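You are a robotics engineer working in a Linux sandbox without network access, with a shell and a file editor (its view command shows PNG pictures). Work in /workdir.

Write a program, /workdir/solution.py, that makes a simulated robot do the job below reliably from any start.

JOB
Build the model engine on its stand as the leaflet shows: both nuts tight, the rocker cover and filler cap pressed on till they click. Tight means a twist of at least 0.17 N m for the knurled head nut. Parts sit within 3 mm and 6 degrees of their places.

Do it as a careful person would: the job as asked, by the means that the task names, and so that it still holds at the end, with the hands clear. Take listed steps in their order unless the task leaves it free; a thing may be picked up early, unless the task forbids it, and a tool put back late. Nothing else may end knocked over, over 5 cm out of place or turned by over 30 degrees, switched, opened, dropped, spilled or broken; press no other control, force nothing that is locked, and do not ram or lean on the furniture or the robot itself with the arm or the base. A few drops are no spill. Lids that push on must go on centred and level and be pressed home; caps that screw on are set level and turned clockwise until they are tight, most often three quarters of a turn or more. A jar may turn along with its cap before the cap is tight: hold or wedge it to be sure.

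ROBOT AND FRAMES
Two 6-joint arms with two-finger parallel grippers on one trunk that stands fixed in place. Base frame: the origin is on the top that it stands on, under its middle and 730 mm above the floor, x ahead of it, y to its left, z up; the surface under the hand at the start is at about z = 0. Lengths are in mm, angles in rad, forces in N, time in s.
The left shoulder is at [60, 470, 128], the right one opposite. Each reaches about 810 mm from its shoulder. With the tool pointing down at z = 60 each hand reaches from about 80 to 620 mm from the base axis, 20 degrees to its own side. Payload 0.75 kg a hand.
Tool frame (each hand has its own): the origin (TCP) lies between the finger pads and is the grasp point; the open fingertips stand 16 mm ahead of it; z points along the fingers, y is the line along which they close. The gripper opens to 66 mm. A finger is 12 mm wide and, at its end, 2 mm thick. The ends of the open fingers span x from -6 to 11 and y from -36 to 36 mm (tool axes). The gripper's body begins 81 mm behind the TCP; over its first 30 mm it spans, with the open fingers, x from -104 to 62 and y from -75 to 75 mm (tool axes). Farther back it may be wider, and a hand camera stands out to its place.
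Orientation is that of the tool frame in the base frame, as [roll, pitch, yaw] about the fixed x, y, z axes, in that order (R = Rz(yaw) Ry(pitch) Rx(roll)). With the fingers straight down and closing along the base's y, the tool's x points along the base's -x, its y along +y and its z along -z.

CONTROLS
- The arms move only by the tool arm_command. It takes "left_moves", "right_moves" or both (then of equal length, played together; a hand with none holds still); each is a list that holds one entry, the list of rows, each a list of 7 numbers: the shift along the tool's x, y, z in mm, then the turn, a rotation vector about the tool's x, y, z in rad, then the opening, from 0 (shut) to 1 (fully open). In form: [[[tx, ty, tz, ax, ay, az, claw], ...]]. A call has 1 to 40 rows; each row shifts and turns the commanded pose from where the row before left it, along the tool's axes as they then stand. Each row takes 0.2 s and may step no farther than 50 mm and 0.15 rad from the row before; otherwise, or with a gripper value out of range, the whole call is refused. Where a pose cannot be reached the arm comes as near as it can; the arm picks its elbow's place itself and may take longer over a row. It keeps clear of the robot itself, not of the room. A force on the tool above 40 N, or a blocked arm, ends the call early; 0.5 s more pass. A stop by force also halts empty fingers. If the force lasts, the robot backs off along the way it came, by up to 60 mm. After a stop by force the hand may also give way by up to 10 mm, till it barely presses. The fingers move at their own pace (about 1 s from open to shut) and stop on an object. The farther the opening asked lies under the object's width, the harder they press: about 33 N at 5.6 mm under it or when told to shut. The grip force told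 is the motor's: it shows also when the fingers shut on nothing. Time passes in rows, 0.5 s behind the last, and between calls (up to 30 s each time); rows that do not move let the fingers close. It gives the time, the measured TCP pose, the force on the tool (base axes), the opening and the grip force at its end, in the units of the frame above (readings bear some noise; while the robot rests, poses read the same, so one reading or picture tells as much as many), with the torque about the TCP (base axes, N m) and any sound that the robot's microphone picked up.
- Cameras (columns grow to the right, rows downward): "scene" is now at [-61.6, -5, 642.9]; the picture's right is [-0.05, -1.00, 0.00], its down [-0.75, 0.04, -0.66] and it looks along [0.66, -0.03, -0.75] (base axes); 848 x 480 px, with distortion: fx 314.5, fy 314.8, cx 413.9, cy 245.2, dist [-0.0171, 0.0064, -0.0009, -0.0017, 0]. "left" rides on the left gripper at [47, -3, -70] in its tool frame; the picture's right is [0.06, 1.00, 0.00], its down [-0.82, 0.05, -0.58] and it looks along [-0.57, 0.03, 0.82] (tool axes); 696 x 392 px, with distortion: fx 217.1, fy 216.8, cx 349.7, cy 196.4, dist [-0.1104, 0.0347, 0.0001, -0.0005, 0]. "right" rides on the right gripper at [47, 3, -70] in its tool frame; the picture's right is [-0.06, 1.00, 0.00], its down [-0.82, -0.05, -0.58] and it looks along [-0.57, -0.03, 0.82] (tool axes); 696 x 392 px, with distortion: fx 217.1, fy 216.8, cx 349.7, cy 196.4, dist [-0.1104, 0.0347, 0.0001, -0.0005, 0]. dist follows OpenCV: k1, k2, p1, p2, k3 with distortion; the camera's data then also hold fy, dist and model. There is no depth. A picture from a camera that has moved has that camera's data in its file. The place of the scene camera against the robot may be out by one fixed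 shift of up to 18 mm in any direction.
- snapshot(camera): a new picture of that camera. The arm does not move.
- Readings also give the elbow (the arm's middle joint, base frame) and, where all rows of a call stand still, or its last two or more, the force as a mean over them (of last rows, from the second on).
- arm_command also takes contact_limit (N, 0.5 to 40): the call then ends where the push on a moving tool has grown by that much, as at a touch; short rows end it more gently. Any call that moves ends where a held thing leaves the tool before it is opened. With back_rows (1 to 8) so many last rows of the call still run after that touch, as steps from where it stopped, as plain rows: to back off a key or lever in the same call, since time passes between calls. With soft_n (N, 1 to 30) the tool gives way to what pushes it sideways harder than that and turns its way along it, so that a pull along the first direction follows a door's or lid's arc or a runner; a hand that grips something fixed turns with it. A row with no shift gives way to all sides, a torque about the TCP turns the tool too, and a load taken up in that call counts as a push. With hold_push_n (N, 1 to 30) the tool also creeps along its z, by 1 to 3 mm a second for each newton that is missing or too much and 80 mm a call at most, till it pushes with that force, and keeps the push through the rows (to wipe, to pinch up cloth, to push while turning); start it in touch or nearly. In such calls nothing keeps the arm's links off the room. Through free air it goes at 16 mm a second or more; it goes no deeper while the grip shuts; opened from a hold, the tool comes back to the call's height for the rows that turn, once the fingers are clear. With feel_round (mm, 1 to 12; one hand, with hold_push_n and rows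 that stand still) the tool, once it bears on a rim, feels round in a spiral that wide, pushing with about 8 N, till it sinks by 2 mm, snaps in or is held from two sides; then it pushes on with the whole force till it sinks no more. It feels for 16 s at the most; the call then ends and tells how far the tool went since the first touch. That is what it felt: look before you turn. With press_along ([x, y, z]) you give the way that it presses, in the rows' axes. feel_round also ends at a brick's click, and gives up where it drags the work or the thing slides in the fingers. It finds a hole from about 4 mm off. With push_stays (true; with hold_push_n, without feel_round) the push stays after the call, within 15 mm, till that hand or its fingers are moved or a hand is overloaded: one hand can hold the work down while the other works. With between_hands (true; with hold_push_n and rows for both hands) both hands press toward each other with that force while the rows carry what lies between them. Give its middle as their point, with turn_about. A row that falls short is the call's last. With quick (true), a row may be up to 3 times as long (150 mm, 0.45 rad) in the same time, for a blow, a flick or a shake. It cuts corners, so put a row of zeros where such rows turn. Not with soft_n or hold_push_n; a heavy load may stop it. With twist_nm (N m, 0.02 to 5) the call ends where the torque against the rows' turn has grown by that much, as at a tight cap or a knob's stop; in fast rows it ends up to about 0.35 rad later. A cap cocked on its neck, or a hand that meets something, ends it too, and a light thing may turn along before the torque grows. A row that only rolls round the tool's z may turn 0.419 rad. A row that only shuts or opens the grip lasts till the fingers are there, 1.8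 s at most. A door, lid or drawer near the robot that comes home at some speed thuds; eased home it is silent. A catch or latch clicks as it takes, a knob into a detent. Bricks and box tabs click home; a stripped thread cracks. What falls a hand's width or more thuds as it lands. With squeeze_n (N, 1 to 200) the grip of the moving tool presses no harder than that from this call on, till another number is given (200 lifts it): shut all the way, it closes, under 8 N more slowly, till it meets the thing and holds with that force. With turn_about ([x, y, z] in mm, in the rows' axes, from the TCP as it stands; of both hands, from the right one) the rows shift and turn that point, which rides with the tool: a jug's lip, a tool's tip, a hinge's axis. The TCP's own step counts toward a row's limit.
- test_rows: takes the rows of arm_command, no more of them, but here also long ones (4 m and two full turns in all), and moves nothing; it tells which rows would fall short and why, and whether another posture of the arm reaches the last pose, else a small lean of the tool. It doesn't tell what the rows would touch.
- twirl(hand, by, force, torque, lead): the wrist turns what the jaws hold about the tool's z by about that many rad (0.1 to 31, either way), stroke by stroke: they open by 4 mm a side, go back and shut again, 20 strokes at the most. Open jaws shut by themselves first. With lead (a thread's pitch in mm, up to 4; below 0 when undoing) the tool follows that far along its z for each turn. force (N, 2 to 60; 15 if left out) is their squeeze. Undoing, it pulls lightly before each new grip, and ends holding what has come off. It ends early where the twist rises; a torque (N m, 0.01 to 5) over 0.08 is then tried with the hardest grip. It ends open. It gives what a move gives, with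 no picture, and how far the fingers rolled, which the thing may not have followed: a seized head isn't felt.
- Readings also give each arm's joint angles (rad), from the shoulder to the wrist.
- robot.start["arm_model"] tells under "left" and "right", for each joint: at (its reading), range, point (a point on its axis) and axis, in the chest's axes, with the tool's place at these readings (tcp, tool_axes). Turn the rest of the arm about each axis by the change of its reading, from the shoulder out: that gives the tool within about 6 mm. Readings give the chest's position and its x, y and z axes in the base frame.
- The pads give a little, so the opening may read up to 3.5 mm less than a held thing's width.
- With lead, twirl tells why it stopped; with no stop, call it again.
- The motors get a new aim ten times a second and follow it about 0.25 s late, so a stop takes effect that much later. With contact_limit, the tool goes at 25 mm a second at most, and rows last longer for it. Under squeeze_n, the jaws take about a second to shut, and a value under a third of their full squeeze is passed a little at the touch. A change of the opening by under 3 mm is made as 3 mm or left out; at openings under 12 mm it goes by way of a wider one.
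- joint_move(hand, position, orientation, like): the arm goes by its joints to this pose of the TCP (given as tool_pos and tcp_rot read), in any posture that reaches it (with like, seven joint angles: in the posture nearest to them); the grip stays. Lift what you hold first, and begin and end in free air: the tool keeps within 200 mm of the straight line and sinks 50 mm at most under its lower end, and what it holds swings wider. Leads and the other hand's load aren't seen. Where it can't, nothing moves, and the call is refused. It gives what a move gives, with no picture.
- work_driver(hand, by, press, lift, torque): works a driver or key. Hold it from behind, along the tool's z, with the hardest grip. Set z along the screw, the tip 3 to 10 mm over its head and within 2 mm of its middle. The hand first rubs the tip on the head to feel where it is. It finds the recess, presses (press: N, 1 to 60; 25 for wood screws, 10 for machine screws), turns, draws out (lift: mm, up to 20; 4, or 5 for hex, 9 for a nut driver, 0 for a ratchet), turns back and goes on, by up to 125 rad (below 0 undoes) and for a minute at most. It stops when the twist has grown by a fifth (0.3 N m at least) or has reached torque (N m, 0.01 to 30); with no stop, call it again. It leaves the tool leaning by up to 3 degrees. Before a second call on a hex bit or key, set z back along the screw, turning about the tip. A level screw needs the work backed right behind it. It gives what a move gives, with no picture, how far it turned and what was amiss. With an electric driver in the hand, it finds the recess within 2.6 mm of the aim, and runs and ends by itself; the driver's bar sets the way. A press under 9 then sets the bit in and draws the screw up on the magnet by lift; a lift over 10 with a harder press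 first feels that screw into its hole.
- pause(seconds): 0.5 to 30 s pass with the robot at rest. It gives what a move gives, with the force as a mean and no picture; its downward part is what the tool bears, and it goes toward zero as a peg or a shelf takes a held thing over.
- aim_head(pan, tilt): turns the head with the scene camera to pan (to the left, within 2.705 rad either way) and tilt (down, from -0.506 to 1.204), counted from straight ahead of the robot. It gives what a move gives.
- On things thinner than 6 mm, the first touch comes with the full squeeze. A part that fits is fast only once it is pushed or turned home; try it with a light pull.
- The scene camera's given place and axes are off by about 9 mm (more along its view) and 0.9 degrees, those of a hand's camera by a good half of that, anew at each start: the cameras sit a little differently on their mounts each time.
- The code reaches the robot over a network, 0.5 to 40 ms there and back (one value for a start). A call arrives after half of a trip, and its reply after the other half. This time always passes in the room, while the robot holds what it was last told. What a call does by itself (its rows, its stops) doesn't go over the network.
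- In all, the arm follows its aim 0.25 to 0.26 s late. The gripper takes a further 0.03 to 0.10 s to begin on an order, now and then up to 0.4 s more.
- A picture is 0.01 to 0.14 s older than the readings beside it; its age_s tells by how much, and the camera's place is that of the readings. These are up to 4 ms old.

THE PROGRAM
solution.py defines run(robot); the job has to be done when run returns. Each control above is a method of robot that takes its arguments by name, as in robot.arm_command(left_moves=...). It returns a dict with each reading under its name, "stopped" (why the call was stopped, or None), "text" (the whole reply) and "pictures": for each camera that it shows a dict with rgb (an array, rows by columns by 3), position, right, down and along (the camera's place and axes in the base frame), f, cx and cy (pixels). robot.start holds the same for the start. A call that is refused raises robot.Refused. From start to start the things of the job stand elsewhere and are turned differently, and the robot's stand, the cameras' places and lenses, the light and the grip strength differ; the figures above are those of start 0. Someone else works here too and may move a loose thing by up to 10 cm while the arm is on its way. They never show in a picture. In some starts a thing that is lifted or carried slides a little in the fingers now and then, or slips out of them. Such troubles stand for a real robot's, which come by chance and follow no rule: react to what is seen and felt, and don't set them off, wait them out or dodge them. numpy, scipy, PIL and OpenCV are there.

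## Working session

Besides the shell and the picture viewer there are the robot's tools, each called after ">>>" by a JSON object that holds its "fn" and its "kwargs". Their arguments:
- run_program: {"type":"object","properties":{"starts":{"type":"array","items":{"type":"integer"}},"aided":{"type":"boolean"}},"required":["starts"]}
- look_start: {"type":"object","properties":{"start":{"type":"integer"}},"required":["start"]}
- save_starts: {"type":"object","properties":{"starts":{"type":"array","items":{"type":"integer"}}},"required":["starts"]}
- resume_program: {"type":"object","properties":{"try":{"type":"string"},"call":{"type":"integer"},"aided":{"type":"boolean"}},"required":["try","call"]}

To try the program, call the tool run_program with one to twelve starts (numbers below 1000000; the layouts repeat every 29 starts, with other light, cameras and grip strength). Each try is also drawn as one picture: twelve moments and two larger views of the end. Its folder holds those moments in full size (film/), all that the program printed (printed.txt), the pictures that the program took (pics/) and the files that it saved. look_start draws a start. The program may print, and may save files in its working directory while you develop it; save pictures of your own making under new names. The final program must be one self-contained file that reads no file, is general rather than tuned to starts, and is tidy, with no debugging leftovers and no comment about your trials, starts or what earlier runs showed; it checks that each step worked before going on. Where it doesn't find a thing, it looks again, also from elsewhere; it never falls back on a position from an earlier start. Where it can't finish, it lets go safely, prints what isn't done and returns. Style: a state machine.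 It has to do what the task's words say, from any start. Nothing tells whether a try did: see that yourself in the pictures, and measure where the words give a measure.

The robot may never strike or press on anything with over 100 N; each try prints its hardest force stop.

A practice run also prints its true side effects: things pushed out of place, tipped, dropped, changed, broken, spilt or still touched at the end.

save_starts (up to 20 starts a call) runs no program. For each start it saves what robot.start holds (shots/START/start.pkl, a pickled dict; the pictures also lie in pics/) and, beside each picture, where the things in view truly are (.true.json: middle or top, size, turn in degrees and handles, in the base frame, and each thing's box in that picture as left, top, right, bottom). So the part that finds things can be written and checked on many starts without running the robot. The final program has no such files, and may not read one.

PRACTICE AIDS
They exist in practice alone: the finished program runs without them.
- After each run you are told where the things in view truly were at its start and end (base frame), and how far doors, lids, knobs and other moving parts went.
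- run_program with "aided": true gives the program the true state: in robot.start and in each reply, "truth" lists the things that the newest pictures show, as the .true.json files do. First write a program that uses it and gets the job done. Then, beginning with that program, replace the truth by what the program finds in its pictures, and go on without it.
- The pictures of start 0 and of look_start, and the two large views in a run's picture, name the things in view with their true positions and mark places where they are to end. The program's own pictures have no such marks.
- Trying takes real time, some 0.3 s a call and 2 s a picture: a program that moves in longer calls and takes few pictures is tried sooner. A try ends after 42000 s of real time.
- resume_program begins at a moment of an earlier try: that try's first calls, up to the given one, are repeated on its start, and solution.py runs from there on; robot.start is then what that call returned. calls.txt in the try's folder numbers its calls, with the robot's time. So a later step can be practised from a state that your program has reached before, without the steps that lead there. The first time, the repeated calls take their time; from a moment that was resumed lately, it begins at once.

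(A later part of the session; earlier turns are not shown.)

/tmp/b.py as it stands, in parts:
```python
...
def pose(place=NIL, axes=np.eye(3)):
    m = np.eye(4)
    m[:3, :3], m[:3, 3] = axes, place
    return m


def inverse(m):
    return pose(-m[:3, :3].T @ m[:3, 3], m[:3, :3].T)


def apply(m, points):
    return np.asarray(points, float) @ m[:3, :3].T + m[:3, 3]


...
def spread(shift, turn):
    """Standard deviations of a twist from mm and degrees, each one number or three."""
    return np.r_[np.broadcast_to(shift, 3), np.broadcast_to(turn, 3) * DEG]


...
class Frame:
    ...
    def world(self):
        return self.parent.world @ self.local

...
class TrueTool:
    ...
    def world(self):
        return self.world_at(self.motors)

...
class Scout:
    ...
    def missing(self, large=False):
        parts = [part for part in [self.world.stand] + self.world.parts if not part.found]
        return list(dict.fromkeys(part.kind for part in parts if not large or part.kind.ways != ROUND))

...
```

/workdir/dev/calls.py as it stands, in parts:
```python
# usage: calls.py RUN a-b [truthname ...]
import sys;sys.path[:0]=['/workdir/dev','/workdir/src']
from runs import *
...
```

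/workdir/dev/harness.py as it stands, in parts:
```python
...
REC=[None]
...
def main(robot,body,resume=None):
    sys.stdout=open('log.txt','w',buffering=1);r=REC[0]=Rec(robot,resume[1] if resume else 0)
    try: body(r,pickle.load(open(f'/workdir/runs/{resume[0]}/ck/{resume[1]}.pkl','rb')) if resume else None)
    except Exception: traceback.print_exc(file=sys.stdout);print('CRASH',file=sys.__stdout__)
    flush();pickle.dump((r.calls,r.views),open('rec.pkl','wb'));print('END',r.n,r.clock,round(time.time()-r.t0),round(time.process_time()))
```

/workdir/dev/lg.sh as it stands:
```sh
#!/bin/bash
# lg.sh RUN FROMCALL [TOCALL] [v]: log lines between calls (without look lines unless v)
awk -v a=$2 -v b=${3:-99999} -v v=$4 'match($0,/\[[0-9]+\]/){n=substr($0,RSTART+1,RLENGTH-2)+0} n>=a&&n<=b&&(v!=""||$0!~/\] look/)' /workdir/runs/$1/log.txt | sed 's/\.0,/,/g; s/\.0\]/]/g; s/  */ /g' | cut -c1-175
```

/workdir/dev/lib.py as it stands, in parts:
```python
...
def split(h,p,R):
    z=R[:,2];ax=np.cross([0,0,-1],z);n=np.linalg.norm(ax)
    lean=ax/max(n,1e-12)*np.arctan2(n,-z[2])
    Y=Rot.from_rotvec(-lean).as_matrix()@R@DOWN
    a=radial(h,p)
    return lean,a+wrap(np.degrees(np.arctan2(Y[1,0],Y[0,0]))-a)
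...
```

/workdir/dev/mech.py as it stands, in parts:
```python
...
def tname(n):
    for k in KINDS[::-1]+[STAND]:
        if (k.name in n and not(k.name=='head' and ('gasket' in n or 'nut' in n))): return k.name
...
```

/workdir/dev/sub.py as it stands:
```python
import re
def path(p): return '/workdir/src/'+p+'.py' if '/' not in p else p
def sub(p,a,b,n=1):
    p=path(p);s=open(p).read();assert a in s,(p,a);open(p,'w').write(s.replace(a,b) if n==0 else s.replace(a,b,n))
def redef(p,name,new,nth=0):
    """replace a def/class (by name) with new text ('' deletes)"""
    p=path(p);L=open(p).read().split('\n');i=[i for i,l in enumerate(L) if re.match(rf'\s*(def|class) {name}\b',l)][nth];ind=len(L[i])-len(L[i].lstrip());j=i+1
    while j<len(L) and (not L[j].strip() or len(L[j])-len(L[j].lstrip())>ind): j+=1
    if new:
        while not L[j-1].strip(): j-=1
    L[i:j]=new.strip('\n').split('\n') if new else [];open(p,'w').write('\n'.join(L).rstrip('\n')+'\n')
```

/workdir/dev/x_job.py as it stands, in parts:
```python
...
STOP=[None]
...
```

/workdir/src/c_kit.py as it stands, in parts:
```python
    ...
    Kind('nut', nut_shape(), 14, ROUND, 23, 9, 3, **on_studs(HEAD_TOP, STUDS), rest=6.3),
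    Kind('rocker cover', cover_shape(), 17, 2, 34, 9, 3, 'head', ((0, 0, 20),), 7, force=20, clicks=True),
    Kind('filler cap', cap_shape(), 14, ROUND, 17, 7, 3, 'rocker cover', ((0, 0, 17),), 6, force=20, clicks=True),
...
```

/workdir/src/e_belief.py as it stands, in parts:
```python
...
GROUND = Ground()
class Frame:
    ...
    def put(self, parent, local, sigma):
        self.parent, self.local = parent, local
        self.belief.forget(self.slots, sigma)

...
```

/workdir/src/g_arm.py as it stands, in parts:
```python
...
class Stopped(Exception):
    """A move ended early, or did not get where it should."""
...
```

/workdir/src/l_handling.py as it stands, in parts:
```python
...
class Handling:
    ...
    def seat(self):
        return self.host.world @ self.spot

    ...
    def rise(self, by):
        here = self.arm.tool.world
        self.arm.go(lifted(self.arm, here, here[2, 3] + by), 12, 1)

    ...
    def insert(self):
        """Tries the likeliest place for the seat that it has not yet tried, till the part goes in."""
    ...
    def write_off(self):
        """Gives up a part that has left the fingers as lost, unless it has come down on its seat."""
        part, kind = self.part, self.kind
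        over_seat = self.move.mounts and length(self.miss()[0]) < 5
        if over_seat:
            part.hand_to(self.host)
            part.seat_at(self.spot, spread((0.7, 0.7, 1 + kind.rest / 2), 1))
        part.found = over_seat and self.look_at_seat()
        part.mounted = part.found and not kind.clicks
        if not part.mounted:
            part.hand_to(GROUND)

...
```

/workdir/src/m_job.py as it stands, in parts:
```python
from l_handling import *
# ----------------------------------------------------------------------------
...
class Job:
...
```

```bash
cd /workdir && dev/lg.sh 041_start143 334 372 | cut -c1-170; echo ...; dev/lg.sh 041_start143 579 580;  dev/lg.sh 041_start143 611 620; echo; dev/lg.sh 041_start146 293 306
```

```text
== [334] t=295 real=682 PICK piston me [237.5 137.6 20.9] z8.9 y0.1 T0.0 | true [239, 138, 21] [9, 33] y31.0 T0
 move piston left cost 1.3 mounts True lean [10, 10] goal [351.5 -36. 84.9] T0
== [339] t=304 real=693 SEARCH piston me [237.6 137.6 20.8] z8.8 y0.1 T0.0 | true [262, 198, 21] [9, 33] y138.0 T0
 inspect [334.1 107.6 13.9]
 sight [('piston', 0, 0.1), ('piston', 90, 0.09), ('piston', 90, 0.05), ('piston', 90, 0.05)]
 sight [('piston', 0, 0.34), ('piston', 0, 0.34), ('piston', 90, 0.04), ('piston', 90, 0.04)]
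 sight [('piston', 0, 0.24), ('piston', 0, 0.24), ('piston', 0, 0.24), ('piston', 90, 0.04)]
 inspect [224.4 156.2 13.9]
 inspect [441.4 -49. 13.9]
 inspect [176.1 102.4 13.9]
 inspect [ 521.2 -413.6 13.9]
 sight [('piston', 180, 0.17), ('piston', 90, 0.17), ('piston', 90, 0.16), ('piston', 90, 0.14)]
 sight [('piston', 90, 0.13), ('piston', 90, 0.11), ('piston', 90, 0.1), ('piston', 90, 0.08)]
 sight [('piston', 90, 0.14), ('piston', 180, 0.11), ('piston', 90, 0.1), ('piston', 90, 0.08)]
 inspect [ 526.1 -261.6 13.9]
 sight [('piston', 90, 0.23), ('piston', 0, 0.22), ('piston', 90, 0.22), ('piston', 180, 0.18)]
 sight [('piston', 90, 0.3), ('piston', 0, 0.24), ('piston', 0, 0.21), ('piston', 0, 0.19)]
 sight [('piston', 0, 0.22), ('piston', 90, 0.19), ('piston', 0, 0.19), ('piston', 0, 0.18)]
 inspect [503.4 324.5 13.9]
...
 share 0.94
 seated True [-0.1 0.1 0.4 -0. -0.1 0. ]
 seated True [-0.1 0.1 0.4 -0. -0.1 0. ]
== [579] t=828 real=1313 CHOOSE piston 
== [579] t=828 real=1313 PICK piston me [269.8 320.4 19.5] z7.5 y-0.5 T0.6 | true [271, 321, 21] [9, 33] y-174.0 T0
 move piston left cost 1.6 mounts True lean [19, 20] goal [351.8 -60.4 85.4] T0
 share 0.96
 seated True [ 0. 0.1 0.3 -0. 0. 0. ]
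 seated True [ 0. 0.1 0.3 -0. 0. 0. ]
== [611] t=870 real=1384 CHOOSE piston 
== [611] t=870 real=1384 SEARCH piston 
 inspect [334.9 107.7 14.1]
 sight [('piston', 0, 0.14), ('piston', 90, 0.08), ('piston', 90, 0.08), ('piston', 90, 0.08)]
 sight [('piston', 0, 0.37), ('piston', 0, 0.37), ('piston', 180, 0.11), ('piston', 90, 0.05)]
 ADOPT piston 0.37 True me [323. 106.4 21. ] z9.0 y1.3 T0.0 | true [323, 105, 21] [9, 33] y44.0 T0
== [617] t=882 real=1398 CHOOSE piston 
== [617] t=882 real=1398 PICK piston me [323. 106.4 21. ] z9.0 y1.3 T0.0 | true [323, 105, 21] [9, 33] y44.0 T0
 move piston left cost 2.2 mounts True lean [30, 30] goal [351.6 -85.8 85.5] T0

 sink 12.0 F0 -> 12.2 [0. 0. 0.] [-0.9 -0.4 0.1] 0.2
 sink 12.0 F0 -> 7.9 [0. 0. 0.] [-0.9 -1.3 14.6] 0.9
 sink 8.7 F0 -> 8.3 [0. 0. 0.] [ 0.9 1.4 15.9] 0.8
 sink 6.0 F2.5 -> 8.3 [0. 0. 0.] [-3.6 -5. 9.3] 0.5
 sink 6.0 F5.0 -> 8.1 [0. 0. 0.] [-2.1 -2.6 14.4] 0.5
 sink 6.0 F10.0 -> 8.0 [0. 0. 0.] [ 1.5 3.3 19.5] 0.5
 [305] arm_command stopped in row 3 (right hand): the force on the tool passed its limit at 40 N (the readings are from after the stop); the commanded pose is now the measured
Setback: stopped in row 3 (right hand): the force on the tool passed its limit at 40 N (the readings are from after the stop); the commanded pose is now the measured one
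== [305] t=329 real=673 RECOVER piston me [358.9 -34.4 74.9] z62.9 y-61.1 T0.1 | true [361, -35, 75] [63, 87] y78.0 T0
```

```bash
cd /workdir && cat > /tmp/e.py <<'E'
import sys;sys.path.insert(0,'/workdir/dev')
from sub import *
sub('l_handling','''        """Gives up a part that has left the fingers as lost, unless it has come down on its seat."""
''','''        """Takes a part that has left the fingers as loose, unless it is on its seat and needs no pressing home."""
''')
sub('l_handling','''        part.mounted = part.found and not kind.clicks
''','''        part.mounted = part.found and (kind.name == 'piston' or not kind.force)
''')
E
python3 /tmp/e.py; cp -r src src_041
cat > dev/x_drop.py <<'E'
# lets go of each part once on its way, to exercise the recovery
from x_job import *
import x_job
START=int(os.getcwd().split('start')[-1]) if 'start' in os.getcwd() else 0
rng=np.random.default_rng(START);done=set();JOB=[None]
WHICH=[lambda name:{'block':START%2==0,'head':START%2==1}.get(name,True)]
Job.MOST_PLACES=12
_carry=Handling.carry
def carry(s):
    key=len(JOB[0].steps);arm=s.arm
    if key not in done and WHICH[0](s.kind.name):
        done.add(key)
        def play(rows,**how):
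            del arm.play
            k=rng.integers(1,max(len(rows)-2,2));n=len(rows)
            arm.play([r[:6]+[min(1,(arm.width+14)/66) if i>=k else r[6]] for i,r in enumerate(rows[:k+2])]);arm.play([[0.]*7])
            arm.aim,arm.aim_known=arm.motors,False
            print(f'DROP {s.kind.name} row {k}/{n} at',arm.reading[:3,3].round())
            raise Stopped('test drop')
        arm.play=play
    return _carry(s)
Handling.carry=carry
def hook(job,name):
    JOB[0]=job
x_job.STOP[0]=hook
def skip(job):
    kind=job.steps[0][0];print('SKIP',kind.name,job.trouble)
    if kind.name in('block','head'): return None
    for p in job.world.parts:
        if p.kind is kind and (not p.found or (job.handling and p is job.handling.part)) and not p.held:
            p.put(GROUND,pose((0,0,-900)),spread(1,1));p.found=p.mounted=True;break
    job.steps.pop(0)
    if kind.name=='rocker cover': job.steps.pop(0)
    job.handling,job.setbacks,job.moves=None,0,0
    return job.choose
_search=Job.search
def search(job):
    try: return _search(job)
    finally:
        if len(job.steps) in done:
            st=inverse(job.world.stand.world);ts={}
            for c in REC[0].calls[-60:]:
                t=[t for t in c[4] or [] if tname(t['name'])==job.steps[0][0].name]
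                if len(t)>=len(ts): ts=t
            print('LIES',job.steps[0][0].name,'missing' if job.scout.missing() else 'found',*[f"{t['centre']} rel{apply(st,t['centre'])[:2].round()} T{t['tilt']}" for t in ts])
search.__name__='search';Job.search=search
_choose=Job.choose
def choose(job):
    if job.steps and len(job.steps) in done and job.steps[0][0] in job.scout.missing() and job.setbacks: return skip(job)
    return _choose(job)
Job.choose=choose
_recover=Job.recover
def recover(job):
    if job.setbacks>=2 and not(job.handling and job.handling.part.held): return skip(job)
    return _recover(job)
Job.recover=recover
def screw(job):
    job.handling.rise(40);job.steps.pop(0);job.handling,job.setbacks,job.moves=None,0,0
    return job.choose
Job.screw=screw
E
cat > solution.py <<'E'
import sys; sys.path[:0]=['/workdir/dev']
import harness,x_job,x_drop
def run(robot): harness.main(robot,x_job.body)
E
OMP_NUM_THREADS=1 python3 -c "import solution" && cat src/b_shape.py && sed -n '/^class Outline/,$p' src/f_picture.py
```

```text
from a_geometry import *
# ----------------------------------------------------------------------------
# Shapes: the edges by which a part is found in a picture, and its bulk
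# ----------------------------------------------------------------------------

LIGHT, DARK, RED, YELLOW, BLUE, NOT_GREEN, ANY = range(7)
INKS = np.array([[.33, .33, .33], [-.33, -.33, -.33], [1, -1, 0], [.5, .5, -1], [-1, 0, 1], [.7, -.9, .7],
                 [.33, .33, .33]])
GREY, SCARLET, COPPER, BROWN, BRASS, NAVY = np.array(
    [[0, 0, 0], [24, -12, -12], [17, -3, -14], [8, -2, -6], [14, 7, -21], [-16, -3, 19]]) / 100


class Shape:
    """Edge points run anticlockwise round a face, which has more of their ink than what lies outside.

    A point counts where its face is turned to the camera and its back face is not.
    An edge with a radius is the outline of a rod or a rounded corner about that line.
    """

    def __init__(self):
        self.rows, self.paints = np.zeros((0, 15)), np.zeros((0, 9))
        self.boxes, self.drums, self.ribs = [], [], None

    def points(self, places, tangents, ink, face=NIL, back=NIL, radius=0.0):
        rows = np.zeros((len(places), 15))
        rows[:, 0:3], rows[:, 3:6], rows[:, 6:9], rows[:, 9:12] = places, tangents, face, back
        rows[:, 12:] = radius, ink, len(self.rows)
        self.rows = np.vstack([self.rows, rows])

    def line(self, a, b, count, ink, **how):
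        a, b = np.array(a, float), np.array(b, float)
        self.points(a + np.outer(np.linspace(0, 1, count + 2)[1:-1], b - a), unit(b - a), ink, **how)

    def circle(self, x, y, z, r, count, ink, which='top', radius=0.0):
        """A level circle: on a 'top' or 'under' face, the outline of a 'far' rim or a 'foot', a 'band' round it,
        or the band at its upper 'end' while the top is turned away."""
        out, sign = ring(count), 1 if which in ('top', 'far') else -1
        places, tangents = (x, y, z - sign * radius) + out * (r - radius), cross(Z, out)
        if which in ('top', 'under'):
            self.points(places, sign * tangents, ink, sign * Z)
        elif which in ('band', 'end'):
            self.points(places, tangents, ink, out, Z * (which == 'end'))
        else:
            self.points(places, sign * tangents, ink, sign * Z, out, radius)
            self.points(places, -sign * tangents, ink, out, sign * Z, radius)

    def patch(self, places, normals, tint):
        """Points of its surface that have a tint."""
        self.paints = np.vstack([self.paints, np.hstack(np.broadcast_arrays(places, normals, tint))])

    def sleeve(self, heights, r, tint):
        for z in heights:
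            self.patch(z * Z + r * ring(12), ring(12), tint)

    def rod(self, x, y, z0, z1, r, count, ink):
        self.line((x, y, z0), (x, y, z1), count, ink, radius=r)
        self.line((x, y, z1), (x, y, z0), count, ink, radius=r)

    def rectangle(self, x0, x1, y0, y1, z, counts, ink, which='top', radius=0.0):
        """A level rectangle, of the same three kinds as a circle."""
        z += radius if which == 'foot' else -radius
        x0, x1, y0, y1 = x0 + radius, x1 - radius, y0 + radius, y1 - radius
        corners = [(x0, y0, z), (x1, y0, z), (x1, y1, z), (x0, y1, z)]
        for i, out in enumerate((-Y, X, Y, -X)):
            a, b = corners[i], corners[(i + 1) % 4]
            if which == 'foot':
                self.line(a, b, counts[i % 2], ink, face=out, radius=radius)
            else:
                self.line(a, b, counts[i % 2], ink, face=Z, back=out if which == 'far' else NIL, radius=radius)

    def uprights(self, x0, x1, y0, y1, z0, z1, count, ink, radius=0.0):
        """The upright edges of a box, where they are its outline."""
        x0, x1, y0, y1 = x0 + radius, x1 - radius, y0 + radius, y1 - radius
        sides = (-X, -Y, X, Y, -X)
        for i, (x, y) in enumerate([(x0, y0), (x1, y0), (x1, y1), (x0, y1)]):
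            self.line((x, y, z0), (x, y, z1), count, ink, face=sides[i], back=sides[i + 1], radius=radius)
            self.line((x, y, z1), (x, y, z0), count, ink, face=sides[i + 1], back=sides[i], radius=radius)

    def box(self, x0, x1, y0, y1, z0, z1):
        self.boxes.append(np.array([[x0, y0, z0], [x1, y1, z1]], float))

    def drum(self, x, y, r, z0, z1):
        self.drums.append((x, y, r, z0, z1))

    def pieces(self):
        """The corners of each convex piece of its bulk."""
        return ([lattice(*box.T) for box in self.boxes]
                + [np.vstack([(x, y, z) + r * ring(16) for z in (z0, z1)]) for x, y, r, z0, z1 in self.drums])

    @cached_property
    def corners(self):
        return np.vstack(self.pieces())

    def filling(self, spacing):
        """Points throughout its bulk."""
        points = [lattice(*(np.linspace(a, b, int((b - a) / spacing) + 2) for a, b in box.T)) for box in self.boxes]
        for corners in self.pieces()[len(self.boxes):]:
            middle = corners.mean(0)
            points += [corners, middle + (corners - middle) * (0.5, 0.5, 1), middle + (corners - middle) * (1, 1, 0.3)]
        return np.vstack(points)

    def edges(self, eye):
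        """The edge points as seen from the eye, and which of them are turned to it."""
        places, tangents, radius = self.rows[:, 0:3], self.rows[:, 3:6], self.rows[:, 12:13]
        view = eye - places
        across = view - tangents * (view * tangents).sum(1)[:, None]
        sine = np.minimum(radius / length(across)[:, None], 1)
        out = unit(cross(tangents, across)) * np.sqrt(1 - sine ** 2) + unit(across) * sine
        face, back = ((unit(view) * self.rows[:, i:i + 3]).sum(1) for i in (6, 9))
        shown = ((face > 0.05) | ~self.rows[:, 6:9].any(1)) & (back <= 0.05) & (length(across) > 0.2 * length(view))
        return places + radius * out, shown

    def hides(self, points, eye, grow):
        """Which points lie behind or in this shape's bulk, grown by a margin."""
        ray = eye - points
        ray[np.abs(ray) < 1e-9] = 1e-9
        hidden = np.zeros(len(points), bool)
        for low, high in self.boxes:
            t0, t1 = (low - grow - points) / ray, (high + grow - points) / ray
            hidden |= np.maximum(np.minimum(t0, t1).max(1), 0) < np.minimum(np.maximum(t0, t1).min(1), 1)
        for x, y, r, z0, z1 in self.drums:
            off = points[:, :2] - (x, y)
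            a, b = (ray[:, :2] ** 2).sum(1), (off * ray[:, :2]).sum(1)
            root = np.sqrt(np.maximum(b * b - a * ((off * off).sum(1) - (r + grow) ** 2), 0))
            t0, t1 = (z0 - grow - points[:, 2]) / ray[:, 2], (z1 + grow - points[:, 2]) / ray[:, 2]
            enter = np.maximum(np.maximum((-b - root) / a, np.minimum(t0, t1)), 0)
            hidden |= enter < np.minimum(np.minimum((root - b) / a, np.maximum(t0, t1)), 1)
        return hidden
class Outline:
    """A shape's visible edge points in a picture, and how they move with a twist of the shape."""

    def __init__(self, picture, shape, relative, others):
        eye = inverse(relative)[:3, 3]
        points, shown = shape.edges(eye)
        shown[shown] = ~shape.hides(points[shown] + unit(eye - points[shown]), eye, -0.7)
        self.facing = shown.sum()
        shown &= picture.shows(apply(relative, points))
        for other, placed, grow in others:
            into = inverse(placed)
            shown[shown] = ~other.hides(apply(into @ relative, points[shown] + 2 * unit(eye - points[shown])),
                                        into[:3, 3], grow)
        self.picture, self.points, self.rows = picture, points[shown], shape.rows[shown]
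        self.inks = self.rows[:, 13].astype(int)
        self.place(relative)

    def place(self, relative):
        seen = apply(relative, self.points)
        self.pixels = self.picture.project(seen)
        shift = (self.picture.project(seen + 0.01 * relative[:3, :3].T[:, None]) - self.pixels).transpose(1, 2, 0) * 100
        self.motion = np.concatenate([shift, cross(self.points[:, None], shift)], 2)
        self.normals = unit(np.einsum('nij,nj->ni', shift, self.rows[:, 3:6]))[:, ::-1] * (-1, 1)
        self.scale = self.picture.focal[0] / length(seen)

    def scores(self, pixels, pick, blur):
        """How well the picked points lie on edges of their kind, for many sets of pixels."""
        gx, gy = (sample(g, pixels) for g in self.picture.slope(blur))
        nx, ny = self.normals[pick].astype(np.float32).T[..., None]
        askew = gx * ny - gy * nx
        along = contrast(-gx * nx - gy * ny, self.inks[pick]) - 0.7 * np.sqrt(np.einsum('...c,...c', askew, askew))
        return np.clip(along / 0.8, 0, 1).mean(1)


def widened(doubt):
    return 1.5 * doubt + np.diag(spread(0.6, 0.4) ** 2)


class Fit:
    """A shape drawn onto the edges of a picture from a first guess, and held back by a prior."""

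    FEWEST = 14
    good = False

    def __init__(self, picture, shape, prior, doubt, guess, others, reaches):
        self.relative, self.share, self.count, self.surprise = guess, 0.0, 0, 0.0
        stiffness = np.linalg.inv(widened(doubt))
        for turn, reach in enumerate(reaches):
            if turn % 2 == 0:
                self.outline = outline = Outline(picture, shape, self.relative, others)
                self.count = len(outline.points)
                if self.count < self.FEWEST:
                    return
                edge = np.unique(outline.rows[:, 14], return_inverse=True)[1]
                noise = 0.3 ** 2 + np.bincount(edge)[edge] / 3 * (0.2 ** 2 + (0.1 * outline.scale) ** 2)
            outline.place(self.relative)
            offsets, clear = picture.edge_offsets(outline.pixels, outline.normals, outline.inks, reach)
            slope = np.einsum('ni,nij->nj', outline.normals, outline.motion)
            drift, step = twist_of(inverse(prior) @ self.relative), np.zeros(6)
            for tolerance in reach * np.array([1.0, 0.6, 0.5]):
                trust = clear / (1 + ((offsets - slope @ step) / tolerance) ** 2) ** 2 / noise
                self.weight, pull = slope.T @ (slope * trust[:, None]), slope.T @ (trust * offsets)
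                step = np.linalg.solve(self.weight + stiffness, pull - stiffness @ drift)
            self.relative = self.relative @ nudge(step)
        self.shift = twist_of(inverse(prior) @ self.relative)
        self.pull = (self.weight + stiffness) @ self.shift
        self.hits = clear * np.exp(-0.5 * ((offsets - slope @ step) / (0.55 + 0.1 * outline.scale)) ** 2)
        self.share = self.hits.mean()
        self.allow_for_flaws()
        change = np.linalg.solve(np.eye(6) + self.weight @ doubt, self.pull)
        self.surprise = np.sqrt(max(change @ doubt @ change, 0))

    def allow_for_flaws(self):
        """No shape is exact, so its pose is trusted only so far, and less where few of its edges agree."""
        middle = self.outline.points.mean(0)
        size = np.sqrt(((self.outline.points - middle) ** 2).sum(1).mean())
        slip = (0.05 + 0.1 / self.outline.scale.mean()) / max(self.share, 0.1)
        view = inverse(self.relative)[:3, 3] - middle
        root = adjoint(pose(middle)) @ np.c_[np.diag([1, 1, 1] + [2 / size] * 3), np.r_[0.7 * view / size, NIL]] * slip
        damping = np.linalg.inv(np.eye(6) + self.weight @ root @ root.T)
        self.weight, self.pull = damping @ self.weight, damping @ self.pull


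def best_fit(picture, shape, prior, doubt, others):
    """Tries a grid of poses over all that the prior allows, and refines the best few."""
    outline = Outline(picture, shape, prior, others)
    count = len(outline.points)
    if count < Fit.FEWEST:
        return Fit(picture, shape, prior, doubt, prior, others, (1.5,))
    sizes, axes = np.linalg.eigh(widened(doubt))
    root = axes * np.sqrt(np.maximum(sizes, 0))
    _, sway, modes = np.linalg.svd(outline.motion.reshape(-1, 6) @ root / np.sqrt(count), full_matrices=False)
    if sway[0] < 1.3:
        return Fit(picture, shape, prior, doubt, prior, others, (3, 2, 1.5))
    step = 1.5
    while np.prod(2 * np.round(2.7 * sway / step) + 1) > 6000:
        step *= 1.15
    levels = [np.arange(-n, n + 1) * step for n in np.round(2.7 * sway / step)]
    grid = lattice(*levels)
    grid = grid[length(grid / (sway + 1e-9)) < 3.4]
    twists = grid / (sway + 1e-9) @ modes @ root.T
    pick = np.unique(np.linspace(0, count - 1, 110).astype(int))
    moved = outline.points[pick] @ Rotation.from_rotvec(twists[:, 3:]).as_matrix().transpose(0, 2, 1)
    scores = outline.scores(picture.project(apply(prior, moved + twists[:, None, :3])), pick, max(1, round(step / 2.5)))
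    scores -= 0.003 * length(grid / (sway + 1e-9)) ** 2
    fits, top = [], scores.max()
    while not fits or (len(fits) < 3 and scores.max() > max(0.75 * top, 0)):
        best = scores.argmax()
        fits.append(Fit(picture, shape, prior, doubt, prior @ nudge(twists[best]), others,
                        (step + 2, step + 1, 3, 2, 1.5)))
        scores[length(grid - grid[best]) < 2.1 * step] = -1
    return max(fits, key=lambda fit: fit.share * min(1, fit.count / (0.7 * count)) - 0.003 * fit.surprise ** 2)
```

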